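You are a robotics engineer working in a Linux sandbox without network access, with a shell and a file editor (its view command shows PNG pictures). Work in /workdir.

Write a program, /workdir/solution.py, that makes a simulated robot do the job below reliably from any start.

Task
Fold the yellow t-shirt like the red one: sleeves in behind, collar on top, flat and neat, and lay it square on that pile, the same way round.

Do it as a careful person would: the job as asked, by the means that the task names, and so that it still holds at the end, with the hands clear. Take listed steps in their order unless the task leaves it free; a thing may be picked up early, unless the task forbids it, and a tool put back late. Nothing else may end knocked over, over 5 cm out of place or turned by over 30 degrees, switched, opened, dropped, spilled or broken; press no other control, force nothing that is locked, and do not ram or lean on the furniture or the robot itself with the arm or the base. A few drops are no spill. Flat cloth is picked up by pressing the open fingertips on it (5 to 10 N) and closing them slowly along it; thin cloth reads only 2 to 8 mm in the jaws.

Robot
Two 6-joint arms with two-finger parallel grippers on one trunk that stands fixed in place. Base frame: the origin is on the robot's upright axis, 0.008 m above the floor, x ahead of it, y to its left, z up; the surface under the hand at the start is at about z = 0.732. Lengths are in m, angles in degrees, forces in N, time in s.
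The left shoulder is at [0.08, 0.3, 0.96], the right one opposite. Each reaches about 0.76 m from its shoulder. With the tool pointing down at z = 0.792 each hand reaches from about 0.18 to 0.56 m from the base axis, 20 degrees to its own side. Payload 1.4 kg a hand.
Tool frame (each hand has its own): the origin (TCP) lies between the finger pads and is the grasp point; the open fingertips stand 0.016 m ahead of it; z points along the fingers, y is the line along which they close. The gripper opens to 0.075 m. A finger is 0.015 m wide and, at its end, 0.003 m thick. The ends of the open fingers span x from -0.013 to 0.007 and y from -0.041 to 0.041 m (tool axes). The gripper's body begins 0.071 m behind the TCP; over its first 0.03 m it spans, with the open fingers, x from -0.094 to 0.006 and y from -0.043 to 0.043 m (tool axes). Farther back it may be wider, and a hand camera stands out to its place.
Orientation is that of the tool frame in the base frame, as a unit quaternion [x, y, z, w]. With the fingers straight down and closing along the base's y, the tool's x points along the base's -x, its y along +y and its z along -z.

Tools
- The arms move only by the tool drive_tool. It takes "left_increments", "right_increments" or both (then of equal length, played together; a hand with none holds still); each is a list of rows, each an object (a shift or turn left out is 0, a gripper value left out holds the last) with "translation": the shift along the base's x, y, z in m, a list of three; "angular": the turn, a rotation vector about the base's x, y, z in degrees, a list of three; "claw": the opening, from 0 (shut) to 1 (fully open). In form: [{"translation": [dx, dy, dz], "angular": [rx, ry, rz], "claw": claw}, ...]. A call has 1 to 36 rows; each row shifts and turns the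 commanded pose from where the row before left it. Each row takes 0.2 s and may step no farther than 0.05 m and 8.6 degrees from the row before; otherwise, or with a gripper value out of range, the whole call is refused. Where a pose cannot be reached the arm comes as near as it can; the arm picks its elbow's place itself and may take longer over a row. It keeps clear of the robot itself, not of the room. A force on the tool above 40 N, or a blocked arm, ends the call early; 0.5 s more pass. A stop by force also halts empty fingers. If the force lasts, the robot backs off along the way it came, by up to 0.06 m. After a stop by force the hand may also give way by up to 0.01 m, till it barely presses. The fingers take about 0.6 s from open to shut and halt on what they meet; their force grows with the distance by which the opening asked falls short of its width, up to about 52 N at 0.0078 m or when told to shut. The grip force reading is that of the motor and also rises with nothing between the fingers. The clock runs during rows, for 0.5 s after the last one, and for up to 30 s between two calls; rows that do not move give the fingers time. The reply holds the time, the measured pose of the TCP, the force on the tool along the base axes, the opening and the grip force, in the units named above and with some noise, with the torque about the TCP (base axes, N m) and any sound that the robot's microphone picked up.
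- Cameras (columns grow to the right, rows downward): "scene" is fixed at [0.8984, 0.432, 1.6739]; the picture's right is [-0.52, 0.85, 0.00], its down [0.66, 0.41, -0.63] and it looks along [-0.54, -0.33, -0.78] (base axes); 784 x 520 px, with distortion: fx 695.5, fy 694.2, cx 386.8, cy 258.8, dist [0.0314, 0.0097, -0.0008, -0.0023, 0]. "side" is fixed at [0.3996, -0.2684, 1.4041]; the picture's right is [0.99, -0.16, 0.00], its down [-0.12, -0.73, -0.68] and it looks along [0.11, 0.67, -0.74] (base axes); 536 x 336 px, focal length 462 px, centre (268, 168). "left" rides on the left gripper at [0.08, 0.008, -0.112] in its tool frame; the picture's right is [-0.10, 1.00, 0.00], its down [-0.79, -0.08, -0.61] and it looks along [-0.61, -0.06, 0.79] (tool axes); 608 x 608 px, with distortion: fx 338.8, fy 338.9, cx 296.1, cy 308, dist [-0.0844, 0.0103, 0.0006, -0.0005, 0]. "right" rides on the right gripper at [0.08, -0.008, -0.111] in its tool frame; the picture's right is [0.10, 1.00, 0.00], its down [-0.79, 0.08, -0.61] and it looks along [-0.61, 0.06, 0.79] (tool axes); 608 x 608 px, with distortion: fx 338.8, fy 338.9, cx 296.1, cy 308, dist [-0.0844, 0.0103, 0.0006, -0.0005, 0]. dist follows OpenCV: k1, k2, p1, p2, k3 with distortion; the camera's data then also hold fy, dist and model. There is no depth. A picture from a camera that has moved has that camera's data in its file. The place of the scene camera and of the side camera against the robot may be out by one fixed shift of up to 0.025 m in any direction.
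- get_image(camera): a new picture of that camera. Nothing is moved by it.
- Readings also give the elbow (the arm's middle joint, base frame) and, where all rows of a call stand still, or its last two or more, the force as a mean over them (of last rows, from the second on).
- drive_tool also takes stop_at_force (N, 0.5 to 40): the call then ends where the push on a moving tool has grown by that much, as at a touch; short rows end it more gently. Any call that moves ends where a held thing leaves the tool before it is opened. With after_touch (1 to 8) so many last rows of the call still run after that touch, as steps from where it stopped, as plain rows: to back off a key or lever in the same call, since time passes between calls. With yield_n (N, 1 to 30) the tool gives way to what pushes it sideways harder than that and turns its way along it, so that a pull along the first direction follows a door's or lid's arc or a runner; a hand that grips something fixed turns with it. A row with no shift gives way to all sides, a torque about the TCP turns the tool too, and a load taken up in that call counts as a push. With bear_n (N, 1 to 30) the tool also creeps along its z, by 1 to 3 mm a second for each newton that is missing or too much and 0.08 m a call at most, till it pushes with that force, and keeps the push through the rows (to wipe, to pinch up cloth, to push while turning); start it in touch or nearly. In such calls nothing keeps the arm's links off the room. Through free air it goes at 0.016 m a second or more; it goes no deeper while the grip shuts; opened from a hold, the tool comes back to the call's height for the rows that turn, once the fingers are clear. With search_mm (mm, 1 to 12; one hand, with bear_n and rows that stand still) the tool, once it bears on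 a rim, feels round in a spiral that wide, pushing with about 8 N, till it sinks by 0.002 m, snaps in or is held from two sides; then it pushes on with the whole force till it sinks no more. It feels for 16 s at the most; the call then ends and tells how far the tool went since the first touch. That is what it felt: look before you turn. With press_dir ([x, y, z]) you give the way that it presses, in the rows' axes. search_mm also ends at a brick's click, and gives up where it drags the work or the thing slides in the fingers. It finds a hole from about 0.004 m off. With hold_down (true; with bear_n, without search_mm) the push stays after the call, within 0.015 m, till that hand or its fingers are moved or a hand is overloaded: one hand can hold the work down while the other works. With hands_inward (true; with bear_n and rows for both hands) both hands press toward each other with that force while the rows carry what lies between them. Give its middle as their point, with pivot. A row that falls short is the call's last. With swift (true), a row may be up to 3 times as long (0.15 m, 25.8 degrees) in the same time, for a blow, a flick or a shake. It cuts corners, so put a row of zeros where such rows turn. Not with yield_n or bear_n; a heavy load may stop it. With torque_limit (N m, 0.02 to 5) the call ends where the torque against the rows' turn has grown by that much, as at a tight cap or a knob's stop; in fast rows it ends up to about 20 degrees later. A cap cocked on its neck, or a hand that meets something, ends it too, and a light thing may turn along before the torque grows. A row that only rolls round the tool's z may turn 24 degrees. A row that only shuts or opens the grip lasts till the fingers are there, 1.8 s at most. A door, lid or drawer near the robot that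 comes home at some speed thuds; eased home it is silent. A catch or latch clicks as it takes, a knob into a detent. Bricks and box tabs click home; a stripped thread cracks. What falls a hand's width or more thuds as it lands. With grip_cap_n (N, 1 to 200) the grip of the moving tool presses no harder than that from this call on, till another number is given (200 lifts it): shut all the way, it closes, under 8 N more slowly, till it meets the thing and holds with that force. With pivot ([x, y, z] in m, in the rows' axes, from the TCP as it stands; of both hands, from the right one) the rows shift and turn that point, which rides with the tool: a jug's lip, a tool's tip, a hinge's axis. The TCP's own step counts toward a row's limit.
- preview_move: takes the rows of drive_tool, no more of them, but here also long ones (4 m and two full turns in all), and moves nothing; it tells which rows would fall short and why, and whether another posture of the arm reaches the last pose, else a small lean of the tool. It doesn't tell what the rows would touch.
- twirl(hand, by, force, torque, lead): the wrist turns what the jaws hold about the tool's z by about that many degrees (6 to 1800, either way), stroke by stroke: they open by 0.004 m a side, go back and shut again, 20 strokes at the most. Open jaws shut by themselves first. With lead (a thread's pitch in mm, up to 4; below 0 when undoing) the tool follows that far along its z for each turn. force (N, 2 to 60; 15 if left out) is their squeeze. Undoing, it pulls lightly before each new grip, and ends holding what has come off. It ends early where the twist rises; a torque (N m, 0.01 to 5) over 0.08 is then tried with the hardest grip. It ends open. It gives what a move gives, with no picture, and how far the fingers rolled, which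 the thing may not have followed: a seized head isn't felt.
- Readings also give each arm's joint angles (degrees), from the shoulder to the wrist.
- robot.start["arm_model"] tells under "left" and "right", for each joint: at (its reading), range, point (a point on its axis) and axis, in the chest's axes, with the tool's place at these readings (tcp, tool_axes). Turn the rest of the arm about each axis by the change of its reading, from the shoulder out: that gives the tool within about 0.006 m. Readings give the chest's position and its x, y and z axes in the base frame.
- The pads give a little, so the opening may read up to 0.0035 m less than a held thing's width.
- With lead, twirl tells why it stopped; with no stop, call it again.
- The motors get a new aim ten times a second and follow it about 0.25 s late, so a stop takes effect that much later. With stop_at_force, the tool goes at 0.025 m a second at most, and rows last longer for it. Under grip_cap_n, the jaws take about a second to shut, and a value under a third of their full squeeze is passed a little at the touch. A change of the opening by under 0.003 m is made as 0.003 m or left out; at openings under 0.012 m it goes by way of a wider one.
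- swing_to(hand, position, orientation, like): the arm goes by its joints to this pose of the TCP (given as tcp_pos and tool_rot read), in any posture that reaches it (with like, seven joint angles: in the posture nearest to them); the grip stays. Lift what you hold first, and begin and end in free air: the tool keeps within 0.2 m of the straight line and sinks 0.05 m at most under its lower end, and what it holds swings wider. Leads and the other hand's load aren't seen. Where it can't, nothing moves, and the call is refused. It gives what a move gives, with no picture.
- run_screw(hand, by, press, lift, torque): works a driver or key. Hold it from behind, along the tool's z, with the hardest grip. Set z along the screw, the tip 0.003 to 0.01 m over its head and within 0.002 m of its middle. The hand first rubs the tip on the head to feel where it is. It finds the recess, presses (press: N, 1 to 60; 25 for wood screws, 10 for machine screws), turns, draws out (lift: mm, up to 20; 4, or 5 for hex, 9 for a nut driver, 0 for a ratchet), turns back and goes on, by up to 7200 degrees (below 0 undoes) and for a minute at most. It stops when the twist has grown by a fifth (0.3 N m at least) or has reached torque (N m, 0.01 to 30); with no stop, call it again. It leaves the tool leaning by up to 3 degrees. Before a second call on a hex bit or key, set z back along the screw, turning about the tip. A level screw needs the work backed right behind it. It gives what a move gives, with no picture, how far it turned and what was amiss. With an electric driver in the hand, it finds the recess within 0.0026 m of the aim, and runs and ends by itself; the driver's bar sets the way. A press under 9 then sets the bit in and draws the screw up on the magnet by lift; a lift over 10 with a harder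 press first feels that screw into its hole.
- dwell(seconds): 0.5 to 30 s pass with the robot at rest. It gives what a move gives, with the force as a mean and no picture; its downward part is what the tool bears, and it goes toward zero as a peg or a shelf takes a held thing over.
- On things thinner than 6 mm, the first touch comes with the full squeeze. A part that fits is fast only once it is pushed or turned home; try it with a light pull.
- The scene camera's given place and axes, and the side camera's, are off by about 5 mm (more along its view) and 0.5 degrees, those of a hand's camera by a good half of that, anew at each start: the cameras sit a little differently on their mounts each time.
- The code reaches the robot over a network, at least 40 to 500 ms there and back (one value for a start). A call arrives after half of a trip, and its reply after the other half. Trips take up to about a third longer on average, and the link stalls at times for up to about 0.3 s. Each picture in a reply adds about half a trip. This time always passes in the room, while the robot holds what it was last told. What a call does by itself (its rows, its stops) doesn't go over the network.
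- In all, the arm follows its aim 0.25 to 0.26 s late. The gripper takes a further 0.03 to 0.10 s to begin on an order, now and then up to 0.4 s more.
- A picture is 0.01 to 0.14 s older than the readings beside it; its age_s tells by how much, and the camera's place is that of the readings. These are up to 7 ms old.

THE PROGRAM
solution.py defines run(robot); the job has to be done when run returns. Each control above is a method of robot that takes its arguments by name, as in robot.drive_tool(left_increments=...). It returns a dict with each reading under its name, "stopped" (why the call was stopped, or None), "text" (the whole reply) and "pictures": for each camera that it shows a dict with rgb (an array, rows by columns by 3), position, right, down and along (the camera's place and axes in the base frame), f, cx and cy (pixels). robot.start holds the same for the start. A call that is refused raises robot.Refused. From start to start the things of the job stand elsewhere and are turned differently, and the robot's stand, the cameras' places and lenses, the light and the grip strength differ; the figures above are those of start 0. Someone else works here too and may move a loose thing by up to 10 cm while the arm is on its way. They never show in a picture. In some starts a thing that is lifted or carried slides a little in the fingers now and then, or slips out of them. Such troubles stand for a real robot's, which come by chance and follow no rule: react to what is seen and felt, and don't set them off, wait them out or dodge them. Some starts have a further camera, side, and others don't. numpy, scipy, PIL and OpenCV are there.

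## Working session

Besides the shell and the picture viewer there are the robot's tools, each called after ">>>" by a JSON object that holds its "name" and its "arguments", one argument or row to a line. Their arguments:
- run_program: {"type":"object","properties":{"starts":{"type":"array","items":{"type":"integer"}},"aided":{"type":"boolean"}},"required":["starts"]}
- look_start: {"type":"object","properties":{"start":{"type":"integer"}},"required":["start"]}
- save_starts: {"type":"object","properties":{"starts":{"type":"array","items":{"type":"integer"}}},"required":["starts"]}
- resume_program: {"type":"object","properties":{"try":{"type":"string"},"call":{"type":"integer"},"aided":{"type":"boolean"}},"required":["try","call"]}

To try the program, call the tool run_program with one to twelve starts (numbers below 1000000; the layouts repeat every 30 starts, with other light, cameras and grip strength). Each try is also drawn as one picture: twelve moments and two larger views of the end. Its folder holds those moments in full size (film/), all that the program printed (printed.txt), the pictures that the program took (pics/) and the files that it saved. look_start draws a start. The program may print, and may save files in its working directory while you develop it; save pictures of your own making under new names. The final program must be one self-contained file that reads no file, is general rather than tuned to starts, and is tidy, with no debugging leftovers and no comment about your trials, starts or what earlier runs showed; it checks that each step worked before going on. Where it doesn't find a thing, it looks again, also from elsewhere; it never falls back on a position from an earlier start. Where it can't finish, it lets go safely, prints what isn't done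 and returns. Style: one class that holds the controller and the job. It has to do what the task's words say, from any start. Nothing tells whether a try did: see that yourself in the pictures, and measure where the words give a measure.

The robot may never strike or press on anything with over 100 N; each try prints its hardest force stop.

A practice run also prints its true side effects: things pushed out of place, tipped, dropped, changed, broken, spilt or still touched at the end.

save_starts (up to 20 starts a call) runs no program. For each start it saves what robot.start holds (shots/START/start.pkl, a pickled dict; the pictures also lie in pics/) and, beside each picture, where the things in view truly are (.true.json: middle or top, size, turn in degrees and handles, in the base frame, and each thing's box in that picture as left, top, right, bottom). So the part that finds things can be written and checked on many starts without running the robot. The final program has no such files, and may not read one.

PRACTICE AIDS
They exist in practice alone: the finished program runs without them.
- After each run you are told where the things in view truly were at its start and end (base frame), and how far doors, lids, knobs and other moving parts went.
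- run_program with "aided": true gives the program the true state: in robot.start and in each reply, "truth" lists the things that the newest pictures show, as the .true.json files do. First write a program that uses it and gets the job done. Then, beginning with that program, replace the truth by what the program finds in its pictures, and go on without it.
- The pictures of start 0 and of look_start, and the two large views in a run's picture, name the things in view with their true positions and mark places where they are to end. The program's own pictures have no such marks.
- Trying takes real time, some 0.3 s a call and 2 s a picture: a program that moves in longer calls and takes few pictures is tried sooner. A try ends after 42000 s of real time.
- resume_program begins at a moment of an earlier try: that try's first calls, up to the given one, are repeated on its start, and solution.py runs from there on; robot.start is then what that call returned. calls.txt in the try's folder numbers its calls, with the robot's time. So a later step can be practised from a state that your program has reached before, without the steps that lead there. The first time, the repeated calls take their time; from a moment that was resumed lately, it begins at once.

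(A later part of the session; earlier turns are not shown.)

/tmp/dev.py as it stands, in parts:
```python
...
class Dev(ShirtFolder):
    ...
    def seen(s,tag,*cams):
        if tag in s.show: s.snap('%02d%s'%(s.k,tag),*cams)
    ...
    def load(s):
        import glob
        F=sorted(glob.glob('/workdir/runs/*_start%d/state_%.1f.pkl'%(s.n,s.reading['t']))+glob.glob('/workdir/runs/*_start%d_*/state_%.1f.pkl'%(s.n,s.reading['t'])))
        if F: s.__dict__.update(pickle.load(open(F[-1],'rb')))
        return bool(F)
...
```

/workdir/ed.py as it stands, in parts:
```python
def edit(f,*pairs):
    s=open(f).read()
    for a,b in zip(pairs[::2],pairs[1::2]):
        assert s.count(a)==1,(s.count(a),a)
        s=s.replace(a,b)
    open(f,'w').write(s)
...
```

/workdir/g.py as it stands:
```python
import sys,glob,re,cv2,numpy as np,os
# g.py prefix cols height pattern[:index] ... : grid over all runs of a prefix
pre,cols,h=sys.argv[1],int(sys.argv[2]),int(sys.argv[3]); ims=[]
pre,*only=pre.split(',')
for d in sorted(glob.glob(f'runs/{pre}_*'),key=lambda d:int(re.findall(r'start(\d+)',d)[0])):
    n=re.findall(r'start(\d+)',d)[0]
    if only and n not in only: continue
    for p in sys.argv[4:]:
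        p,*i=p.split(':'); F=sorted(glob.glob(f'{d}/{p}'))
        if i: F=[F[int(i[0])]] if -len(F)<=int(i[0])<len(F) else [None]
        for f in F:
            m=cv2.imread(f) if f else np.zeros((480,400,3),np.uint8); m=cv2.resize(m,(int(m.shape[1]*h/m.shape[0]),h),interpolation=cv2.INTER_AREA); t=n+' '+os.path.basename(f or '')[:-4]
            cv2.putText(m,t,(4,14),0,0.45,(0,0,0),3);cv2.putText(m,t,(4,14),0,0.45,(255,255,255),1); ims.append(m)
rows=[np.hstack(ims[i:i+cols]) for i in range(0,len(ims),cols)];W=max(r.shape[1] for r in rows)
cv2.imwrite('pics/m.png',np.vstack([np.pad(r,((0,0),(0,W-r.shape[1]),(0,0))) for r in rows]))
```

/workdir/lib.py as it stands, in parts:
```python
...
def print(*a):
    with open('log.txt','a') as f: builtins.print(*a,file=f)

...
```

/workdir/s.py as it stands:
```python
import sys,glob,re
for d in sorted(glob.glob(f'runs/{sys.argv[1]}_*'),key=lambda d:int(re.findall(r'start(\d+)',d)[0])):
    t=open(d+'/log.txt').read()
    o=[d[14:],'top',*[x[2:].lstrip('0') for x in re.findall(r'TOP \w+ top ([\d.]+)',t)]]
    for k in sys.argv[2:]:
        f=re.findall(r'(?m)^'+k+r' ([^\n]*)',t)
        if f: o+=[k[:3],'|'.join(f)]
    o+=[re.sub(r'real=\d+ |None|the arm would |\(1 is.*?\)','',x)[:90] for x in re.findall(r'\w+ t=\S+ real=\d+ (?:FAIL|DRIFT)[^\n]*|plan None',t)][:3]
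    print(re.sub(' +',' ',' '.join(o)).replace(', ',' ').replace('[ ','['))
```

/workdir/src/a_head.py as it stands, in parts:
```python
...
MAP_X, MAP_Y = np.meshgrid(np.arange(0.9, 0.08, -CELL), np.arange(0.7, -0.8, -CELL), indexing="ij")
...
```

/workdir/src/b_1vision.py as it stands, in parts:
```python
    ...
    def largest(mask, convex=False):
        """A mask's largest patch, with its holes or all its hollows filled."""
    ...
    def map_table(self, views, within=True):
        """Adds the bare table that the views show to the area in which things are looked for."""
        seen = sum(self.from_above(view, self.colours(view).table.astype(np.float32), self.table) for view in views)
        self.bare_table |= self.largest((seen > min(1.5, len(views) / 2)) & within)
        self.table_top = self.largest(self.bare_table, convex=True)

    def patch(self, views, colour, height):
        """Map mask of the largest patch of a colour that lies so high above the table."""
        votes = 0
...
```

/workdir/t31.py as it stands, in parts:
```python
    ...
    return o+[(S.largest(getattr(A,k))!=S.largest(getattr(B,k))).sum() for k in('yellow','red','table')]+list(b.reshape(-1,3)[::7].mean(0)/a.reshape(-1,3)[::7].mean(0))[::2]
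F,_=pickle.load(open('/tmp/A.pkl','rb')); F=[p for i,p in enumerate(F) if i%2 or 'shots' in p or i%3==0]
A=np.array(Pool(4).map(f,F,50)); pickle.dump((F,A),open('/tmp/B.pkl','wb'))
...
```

View /workdir/pics/m.png

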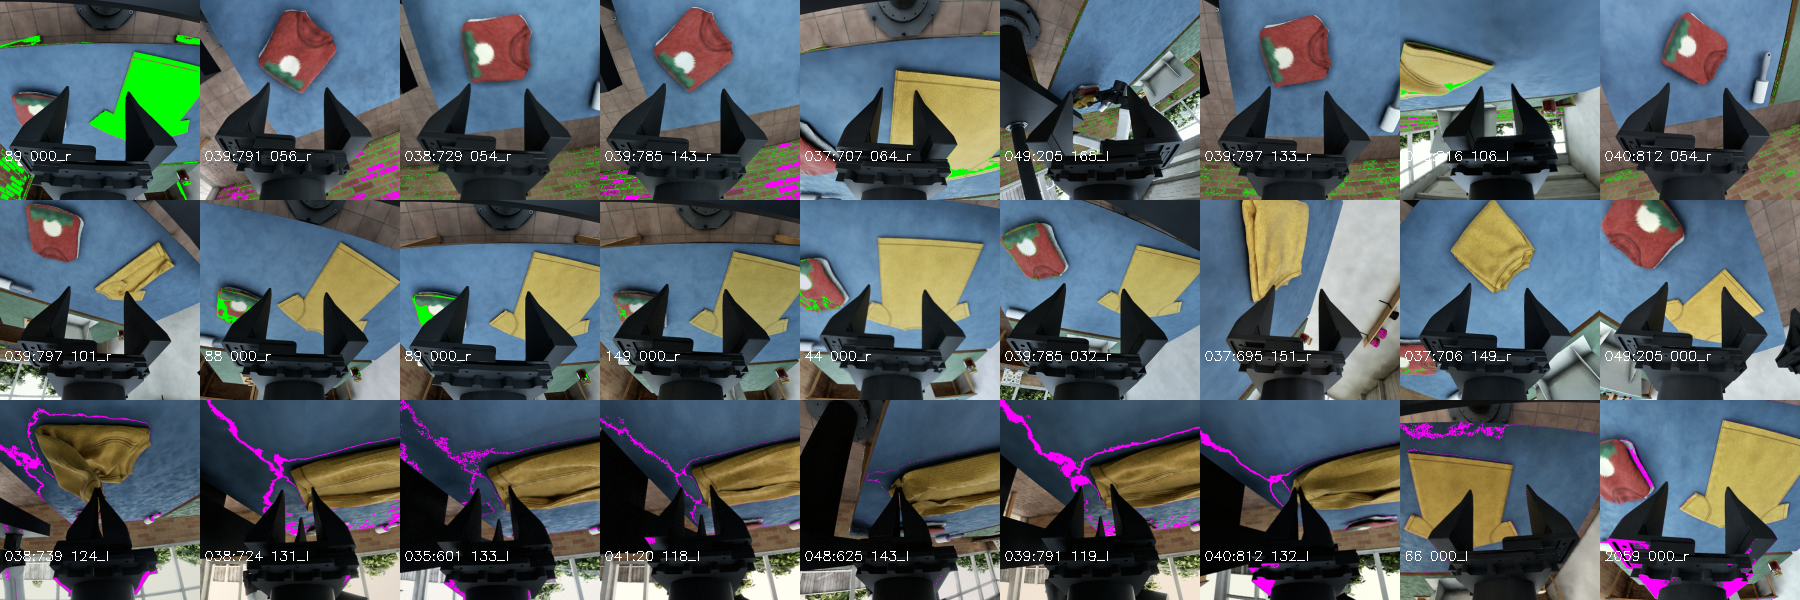

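```bash
cd /workdir && python3 - <<'E'
from ed import *
edit('src/b_1vision.py','''        self.table_top = self.largest(self.bare_table, convex=True)
''','''        self.table_top = self.largest(self.bare_table, convex=True)
        # In the trunk's shade the table reaches a little farther than it is seen.
        self.table_top |= cv2.dilate(self.table_top, np.ones((21, 21))) & (MAP_X < 0.22)
''')
import pickle,numpy as np
F,A=pickle.load(open('/tmp/A.pkl','rb'))
D={}
for f,a in zip(F,A):
    if 'shots' in f: D.setdefault(int(f.split('/')[1]),[]).append(a[2])
for L in (24,18,12,26,0,5,10,21): print(L,sorted((int(np.mean(v)),n) for n,v in D.items() if n%30==L and n>=30))
E
sh mk.sh
```

```text
24 [(111, 144), (116, 174), (119, 84), (120, 2004), (124, 2034), (127, 54), (153, 114)]
18 [(117, 2028), (119, 78), (123, 48), (124, 138), (137, 2058), (145, 108)]
12 [(117, 132), (121, 2022), (122, 42), (130, 72), (146, 102), (146, 2052)]
26 [(113, 56), (117, 86), (119, 2036), (126, 2006), (134, 176), (138, 146), (154, 116)]
0 [(117, 90), (117, 120), (128, 2010), (133, 30), (135, 2040), (144, 60)]
5 [(98, 95), (107, 65), (109, 35), (126, 2045), (137, 125), (154, 2015)]
10 [(120, 70), (122, 40), (127, 130), (130, 2050), (143, 100), (162, 2020)]
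21 [(108, 141), (121, 81), (139, 171), (142, 51), (147, 2001), (150, 111), (151, 2031)]
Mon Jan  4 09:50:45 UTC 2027
```

>>> {"name": "run_program", "arguments": {
  "starts": [89,88,47,66,144,2028,132,56,116,95,2020,141]
}}

```text
start 89: the program ran to its end; ended at 239 s after 133 calls; force stops 0; side effects: none; picture: runs/056_start89/film.png
truly, at the start (base frame, m): yellow t-shirt middle [0.464, 0.185, 0.742], its own corners (two of the hem, then the upper outer ends) [[0.248, 0.05, 0.741], [0.271, 0.351, 0.742], [0.582, 0.407, 0.743], [0.548, -0.052, 0.743]], the middle of its top edge [0.644, 0.171, 0.741], 100% lying open; folded red t-shirt middle [0.492, -0.239, 0.77], turned -95.0 degrees; folded white t-shirt middle [0.496, -0.235, 0.749], turned -98.0 degrees
truly, at the end (base frame, m): yellow t-shirt middle [0.487, -0.241, 0.791], its own corners (two of the hem, then the upper outer ends) [[0.576, -0.219, 0.789], [0.561, -0.284, 0.782], [0.51, -0.206, 0.789], [0.501, -0.29, 0.797]], the middle of its top edge [0.587, -0.245, 0.782], 29% lying open; folded red t-shirt middle [0.492, -0.239, 0.77], turned -95.0 degrees; folded white t-shirt middle [0.496, -0.235, 0.749], turned -98.0 degrees

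start 88: the program ran to its end; ended at 245 s after 133 calls; force stops 0; side effects: none; picture: runs/056_start88/film.png
truly, at the start (base frame, m): yellow t-shirt middle [0.505, 0.081, 0.739], its own corners (two of the hem, then the upper outer ends) [[0.262, 0.006, 0.739], [0.361, 0.291, 0.739], [0.676, 0.266, 0.74], [0.526, -0.169, 0.74]], the middle of its top edge [0.675, 0.023, 0.739], 100% lying open; folded red t-shirt middle [0.546, -0.324, 0.767], turned -110.0 degrees; folded white t-shirt middle [0.551, -0.321, 0.747], turned -112.0 degrees
truly, at the end (base frame, m): yellow t-shirt middle [0.53, -0.34, 0.789], its own corners (two of the hem, then the upper outer ends) [[0.621, -0.337, 0.784], [0.594, -0.409, 0.788], [0.557, -0.314, 0.785], [0.54, -0.384, 0.798]], the middle of its top edge [0.626, -0.371, 0.779], 29% lying open; folded red t-shirt middle [0.546, -0.324, 0.767], turned -110.0 degrees; folded white t-shirt middle [0.551, -0.321, 0.747], turned -112.0 degrees

start 47: the program ran to its end; ended at 223 s after 133 calls; force stops 0; side effects: none; picture: runs/056_start47/film.png
truly, at the start (base frame, m): yellow t-shirt middle [0.461, 0.063, 0.747], its own corners (two of the hem, then the upper outer ends) [[0.235, -0.052, 0.746], [0.284, 0.245, 0.747], [0.599, 0.274, 0.747], [0.523, -0.181, 0.747]], the middle of its top edge [0.639, 0.034, 0.746], 100% lying open; folded red t-shirt middle [0.42, -0.315, 0.775], turned -75.0 degrees; folded white t-shirt middle [0.423, -0.305, 0.754], turned -78.0 degrees
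truly, at the end (base frame, m): yellow t-shirt middle [0.418, -0.319, 0.797], its own corners (two of the hem, then the upper outer ends) [[0.496, -0.265, 0.79], [0.504, -0.323, 0.786], [0.417, -0.269, 0.795], [0.446, -0.357, 0.803]], the middle of its top edge [0.515, -0.294, 0.786], 28% lying open; folded red t-shirt middle [0.42, -0.315, 0.775], turned -75.0 degrees; folded white t-shirt middle [0.423, -0.305, 0.754], turned -78.0 degrees

start 66: the program ran to its end; ended at 239 s after 133 calls; force stops 0; side effects: none; picture: runs/056_start66/film.png
truly, at the start (base frame, m): yellow t-shirt middle [0.469, -0.093, 0.733], its own corners (two of the hem, then the upper outer ends) [[0.236, -0.195, 0.733], [0.303, 0.099, 0.733], [0.619, 0.109, 0.734], [0.517, -0.34, 0.734]], the middle of its top edge [0.645, -0.133, 0.733], 100% lying open; folded red t-shirt middle [0.344, -0.508, 0.761], turned -122.0 degrees; folded white t-shirt middle [0.346, -0.507, 0.741], turned -124.0 degrees
truly, at the end (base frame, m): yellow t-shirt middle [0.339, -0.505, 0.782], its own corners (two of the hem, then the upper outer ends) [[0.434, -0.518, 0.779], [0.383, -0.608, 0.773], [0.369, -0.46, 0.781], [0.332, -0.546, 0.787]], the middle of its top edge [0.422, -0.565, 0.773], 30% lying open; folded red t-shirt middle [0.344, -0.508, 0.761], turned -122.0 degrees; folded white t-shirt middle [0.346, -0.507, 0.741], turned -124.0 degrees

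start 144: the program ran to its end; ended at 257 s after 142 calls; force stops 0; side effects: none; picture: runs/056_start144/film.png
truly, at the start (base frame, m): yellow t-shirt middle [0.379, 0.011, 0.746], its own corners (two of the hem, then the upper outer ends) [[0.179, -0.147, 0.745], [0.169, 0.154, 0.746], [0.472, 0.244, 0.747], [0.488, -0.216, 0.746]], the middle of its top edge [0.559, 0.017, 0.745], 100% lying open; folded red t-shirt middle [0.348, -0.402, 0.774], turned -121.0 degrees; folded white t-shirt middle [0.349, -0.398, 0.753], turned -124.0 degrees
truly, at the end (base frame, m): yellow t-shirt middle [0.336, -0.399, 0.797], its own corners (two of the hem, then the upper outer ends) [[0.422, -0.421, 0.792], [0.396, -0.438, 0.786], [0.374, -0.379, 0.793], [0.331, -0.447, 0.808]], the middle of its top edge [0.423, -0.448, 0.786], 28% lying open; folded red t-shirt middle [0.348, -0.402, 0.774], turned -121.0 degrees; folded white t-shirt middle [0.349, -0.398, 0.753], turned -124.0 degrees

start 2028: the program ran to its end; ended at 264 s after 142 calls; force stops 0; side effects: none; picture: runs/056_start2028/film.png
truly, at the start (base frame, m): yellow t-shirt middle [0.387, 0.123, 0.746], its own corners (two of the hem, then the upper outer ends) [[0.197, -0.046, 0.745], [0.169, 0.254, 0.746], [0.466, 0.362, 0.746], [0.509, -0.097, 0.746]], the middle of its top edge [0.566, 0.14, 0.745], 100% lying open; folded red t-shirt middle [0.268, -0.369, 0.774], turned -87.0 degrees; folded white t-shirt middle [0.274, -0.364, 0.753], turned -90.0 degrees
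truly, at the end (base frame, m): yellow t-shirt middle [0.262, -0.366, 0.795], its own corners (two of the hem, then the upper outer ends) [[0.355, -0.343, 0.792], [0.339, -0.422, 0.785], [0.287, -0.317, 0.793], [0.283, -0.416, 0.805]], the middle of its top edge [0.363, -0.372, 0.786], 27% lying open; folded red t-shirt middle [0.268, -0.369, 0.774], turned -87.0 degrees; folded white t-shirt middle [0.274, -0.364, 0.753], turned -90.0 degrees

start 132: the program ran to its end; ended at 268 s after 142 calls; force stops 0; side effects: none; picture: runs/056_start132/film.png
truly, at the start (base frame, m): yellow t-shirt middle [0.398, 0.018, 0.745], its own corners (two of the hem, then the upper outer ends) [[0.203, -0.145, 0.744], [0.184, 0.156, 0.745], [0.485, 0.254, 0.746], [0.513, -0.205, 0.746]], the middle of its top edge [0.578, 0.029, 0.744], 100% lying open; folded red t-shirt middle [0.271, -0.335, 0.773], turned -95.0 degrees; folded white t-shirt middle [0.276, -0.33, 0.752], turned -97.0 degrees
truly, at the end (base frame, m): yellow t-shirt middle [0.267, -0.341, 0.794], its own corners (two of the hem, then the upper outer ends) [[0.366, -0.314, 0.788], [0.339, -0.397, 0.785], [0.284, -0.303, 0.791], [0.28, -0.37, 0.798]], the middle of its top edge [0.365, -0.348, 0.787], 28% lying open; folded red t-shirt middle [0.27, -0.335, 0.773], turned -95.0 degrees; folded white t-shirt middle [0.276, -0.33, 0.752], turned -97.0 degrees

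start 56: the program ran to its end; ended at 263 s after 153 calls; force stops 0; side effects: none; picture: runs/056_start56/film.png
truly, at the start (base frame, m): yellow t-shirt middle [0.41, 0.099, 0.748], its own corners (two of the hem, then the upper outer ends) [[0.22, -0.07, 0.748], [0.192, 0.23, 0.749], [0.49, 0.337, 0.749], [0.532, -0.121, 0.749]], the middle of its top edge [0.589, 0.115, 0.748], 100% lying open; folded red t-shirt middle [0.315, -0.316, 0.777], turned -64.0 degrees; folded white t-shirt middle [0.317, -0.308, 0.756], turned -66.0 degrees
truly, at the end (base frame, m): yellow t-shirt middle [0.315, -0.317, 0.797], its own corners (two of the hem, then the upper outer ends) [[0.384, -0.261, 0.793], [0.411, -0.335, 0.788], [0.319, -0.277, 0.795], [0.354, -0.342, 0.801]], the middle of its top edge [0.402, -0.271, 0.787], 30% lying open; folded red t-shirt middle [0.315, -0.316, 0.777], turned -64.0 degrees; folded white t-shirt middle [0.317, -0.308, 0.756], turned -66.0 degrees

start 116: the program ran to its end; ended at 246 s after 142 calls; force stops 0; side effects: none; picture: runs/056_start116/film.png
truly, at the start (base frame, m): yellow t-shirt middle [0.41, 0.099, 0.735], its own corners (two of the hem, then the upper outer ends) [[0.22, -0.07, 0.735], [0.192, 0.23, 0.735], [0.49, 0.337, 0.736], [0.532, -0.121, 0.736]], the middle of its top edge [0.589, 0.115, 0.735], 100% lying open; folded red t-shirt middle [0.315, -0.316, 0.763], turned -64.0 degrees; folded white t-shirt middle [0.317, -0.308, 0.743], turned -66.0 degrees
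truly, at the end (base frame, m): yellow t-shirt middle [0.307, -0.321, 0.785], its own corners (two of the hem, then the upper outer ends) [[0.387, -0.283, 0.78], [0.392, -0.327, 0.782], [0.313, -0.27, 0.783], [0.337, -0.35, 0.792]], the middle of its top edge [0.405, -0.3, 0.775], 27% lying open; folded red t-shirt middle [0.315, -0.316, 0.763], turned -64.0 degrees; folded white t-shirt middle [0.317, -0.308, 0.743], turned -66.0 degrees
Not done: the shirt doesn't lie neatly folded on the pile (the shirt doesn't lie square on the pile).

start 95: the program ran to its end; ended at 265 s after 153 calls; force stops 0; side effects: none; picture: runs/056_start95/film.png
truly, at the start (base frame, m): yellow t-shirt middle [0.411, 0.12, 0.742], its own corners (two of the hem, then the upper outer ends) [[0.239, -0.066, 0.741], [0.182, 0.229, 0.742], [0.467, 0.365, 0.743], [0.554, -0.087, 0.743]], the middle of its top edge [0.588, 0.154, 0.741], 100% lying open; folded red t-shirt middle [0.386, -0.381, 0.77], turned -58.0 degrees; folded white t-shirt middle [0.386, -0.374, 0.75], turned -61.0 degrees
truly, at the end (base frame, m): yellow t-shirt middle [0.384, -0.38, 0.792], its own corners (two of the hem, then the upper outer ends) [[0.447, -0.318, 0.788], [0.479, -0.402, 0.782], [0.387, -0.332, 0.791], [0.424, -0.404, 0.803]], the middle of its top edge [0.472, -0.33, 0.779], 28% lying open; folded red t-shirt middle [0.386, -0.381, 0.77], turned -58.0 degrees; folded white t-shirt middle [0.386, -0.374, 0.75], turned -61.0 degrees

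start 2020: the program ran to its end; ended at 246 s after 133 calls; force stops 0; side effects: none; picture: runs/056_start2020/film.png
truly, at the start (base frame, m): yellow t-shirt middle [0.483, -0.016, 0.745], its own corners (two of the hem, then the upper outer ends) [[0.273, -0.16, 0.744], [0.284, 0.141, 0.745], [0.592, 0.211, 0.746], [0.577, -0.249, 0.746]], the middle of its top edge [0.663, -0.022, 0.744], 100% lying open; folded red t-shirt middle [0.503, -0.448, 0.773], turned -56.0 degrees; folded white t-shirt middle [0.503, -0.446, 0.753], turned -59.0 degrees
truly, at the end (base frame, m): yellow t-shirt middle [0.499, -0.444, 0.795], its own corners (two of the hem, then the upper outer ends) [[0.565, -0.388, 0.793], [0.577, -0.428, 0.785], [0.51, -0.397, 0.793], [0.537, -0.463, 0.803]], the middle of its top edge [0.581, -0.389, 0.786], 28% lying open; folded red t-shirt middle [0.503, -0.448, 0.773], turned -56.0 degrees; folded white t-shirt middle [0.503, -0.446, 0.753], turned -59.0 degrees

start 141: the program ran to its end; ended at 242 s after 133 calls; force stops 0; side effects: none; picture: runs/056_start141/film.png
truly, at the start (base frame, m): yellow t-shirt middle [0.529, 0.081, 0.75], its own corners (two of the hem, then the upper outer ends) [[0.367, -0.114, 0.749], [0.294, 0.178, 0.75], [0.571, 0.329, 0.751], [0.683, -0.117, 0.751]], the middle of its top edge [0.704, 0.125, 0.749], 100% lying open; folded red t-shirt middle [0.444, -0.383, 0.778], turned -69.0 degrees; folded white t-shirt middle [0.447, -0.372, 0.758], turned -72.0 degrees
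truly, at the end (base frame, m): yellow t-shirt middle [0.441, -0.385, 0.8], its own corners (two of the hem, then the upper outer ends) [[0.52, -0.327, 0.794], [0.53, -0.406, 0.792], [0.473, -0.373, 0.796], [0.469, -0.407, 0.806]], the middle of its top edge [0.532, -0.35, 0.793], 28% lying open; folded red t-shirt middle [0.444, -0.383, 0.778], turned -69.0 degrees; folded white t-shirt middle [0.447, -0.372, 0.758], turned -72.0 degrees
```

```bash
cd /workdir && python3 s.py 056 DRAW PINCH PACKET CARRY END; python3 g.py 056 8 270 'T*packet*:-1' 'T*end*:-1'
```

```text
47 top PIN 2.9|1.8|2.5|1.8|2.5 2.9 PAC [198 187] -3.3 CAR 20 28 20 END [11 -8] 3 [188 184] [-86 106 -103 84]|[6 -5] 2 [192 180] [-91 104 -97 85]
56 top DRA 0.073 0.258 PIN 2.7|0.0|2.0|1.6|1.6|2.7 4.3 PAC [198 180] -2.3 CAR 20 28 40 END [9 -5] -1 [194 190] [-89 107 -100 91]|[8 -5] -1 [195 190] [-90 105 -100 90]
66 top PIN 2.2|1.8|1.8|1.1|3.6 3.2 PAC [200 186] 1.6 CAR 20 28 20 END [7 -2] 1 [191 189] [-89 103 -98 93]|[3 -1] 4 [195 188] [-95 103 -97 94]
88 top PIN 2.4|1.2|2.6|1.0|2.4 4.3 PAC [199 184] -1.9 CAR 45 28 20 END [4 -16] -0 [192 186] [-92 100 -109 77]|[0 -17] 2 [194 185] [-96 99 -110 75]
89 top PIN 2.3|2.0|3.1|1.6|2.3 3.9 PAC [198 185] -2.8 CAR 40 28 20 END [6 -1] -0 [191 185] [-89 102 -94 91]|[2 0] 1 [194 185] [-95 100 -92 92]
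95 top DRA 0.081 0.258 PIN 3.2|2.1|0.0|2.8|1.8|2.1 3.2 PAC [198 177] -1.2 CAR 20 28 20 END [10 -2] -4 [193 183] [-90 105 -93 91]|[8 1] -2 [196 180] [-92 104 -91 92]
116 top DRA 0.075 0.264 PIN 3.3|1.1|1.9|1.9|2.6 2.6 PAC [191 178] -4.8 CAR 20 28 44 END [1 -5] -12 [188 183] [-107 98 -99 100]|[1 -2] -11 [192 180] [-108 102 -99 101]
132 top DRA 0.082 0.254 PIN 1.9|1.5|2.5|1.7|2.9 2.5 PAC [195 189] -1.4 CAR 15 28 24 END [3 -6] 1 [189 193] [-91 98 -102 91]|[3 -5] 1 [192 190] [-91 100 -101 90]
141 top PIN 2.8|1.6|2.2|1.2|2.2 3.2 PAC [195 188] -3.7 CAR 20 28 20 END [7 -4] -2 [192 194] [-92 105 -99 93]|[4 -1] -2 [193 195] [-94 103 -97 94]
144 top DRA 0.102 0.257 PIN 2.2|1.9|2.5|2.2|4.7 4.0 PAC [197 182] -2.9 CAR 35 28 20 END [0 -4] 5 [200 182] [-98 104 -99 87]|[0 -2] 3 [202 179] [-102 103 -95 87]
2020 top PIN 3.1|2.4|2.2|1.3|2.9 3.5 PAC [199 181] -2.6 CAR 20 28 20 END [5 1] -2 [194 178] [-94 105 -87 89]|[4 7] -3 [197 177] [-96 105 -86 94]
2028 top DRA 0.109 0.259 PIN 2.8|1.7|2.9|2.2|3.0 3.8 PAC [193 174] -0.5 CAR 15 28 20 END [3 1] -5 [191 177] [-98 102 -89 89]|[2 2] -4 [195 175] [-96 102 -85 89]
```

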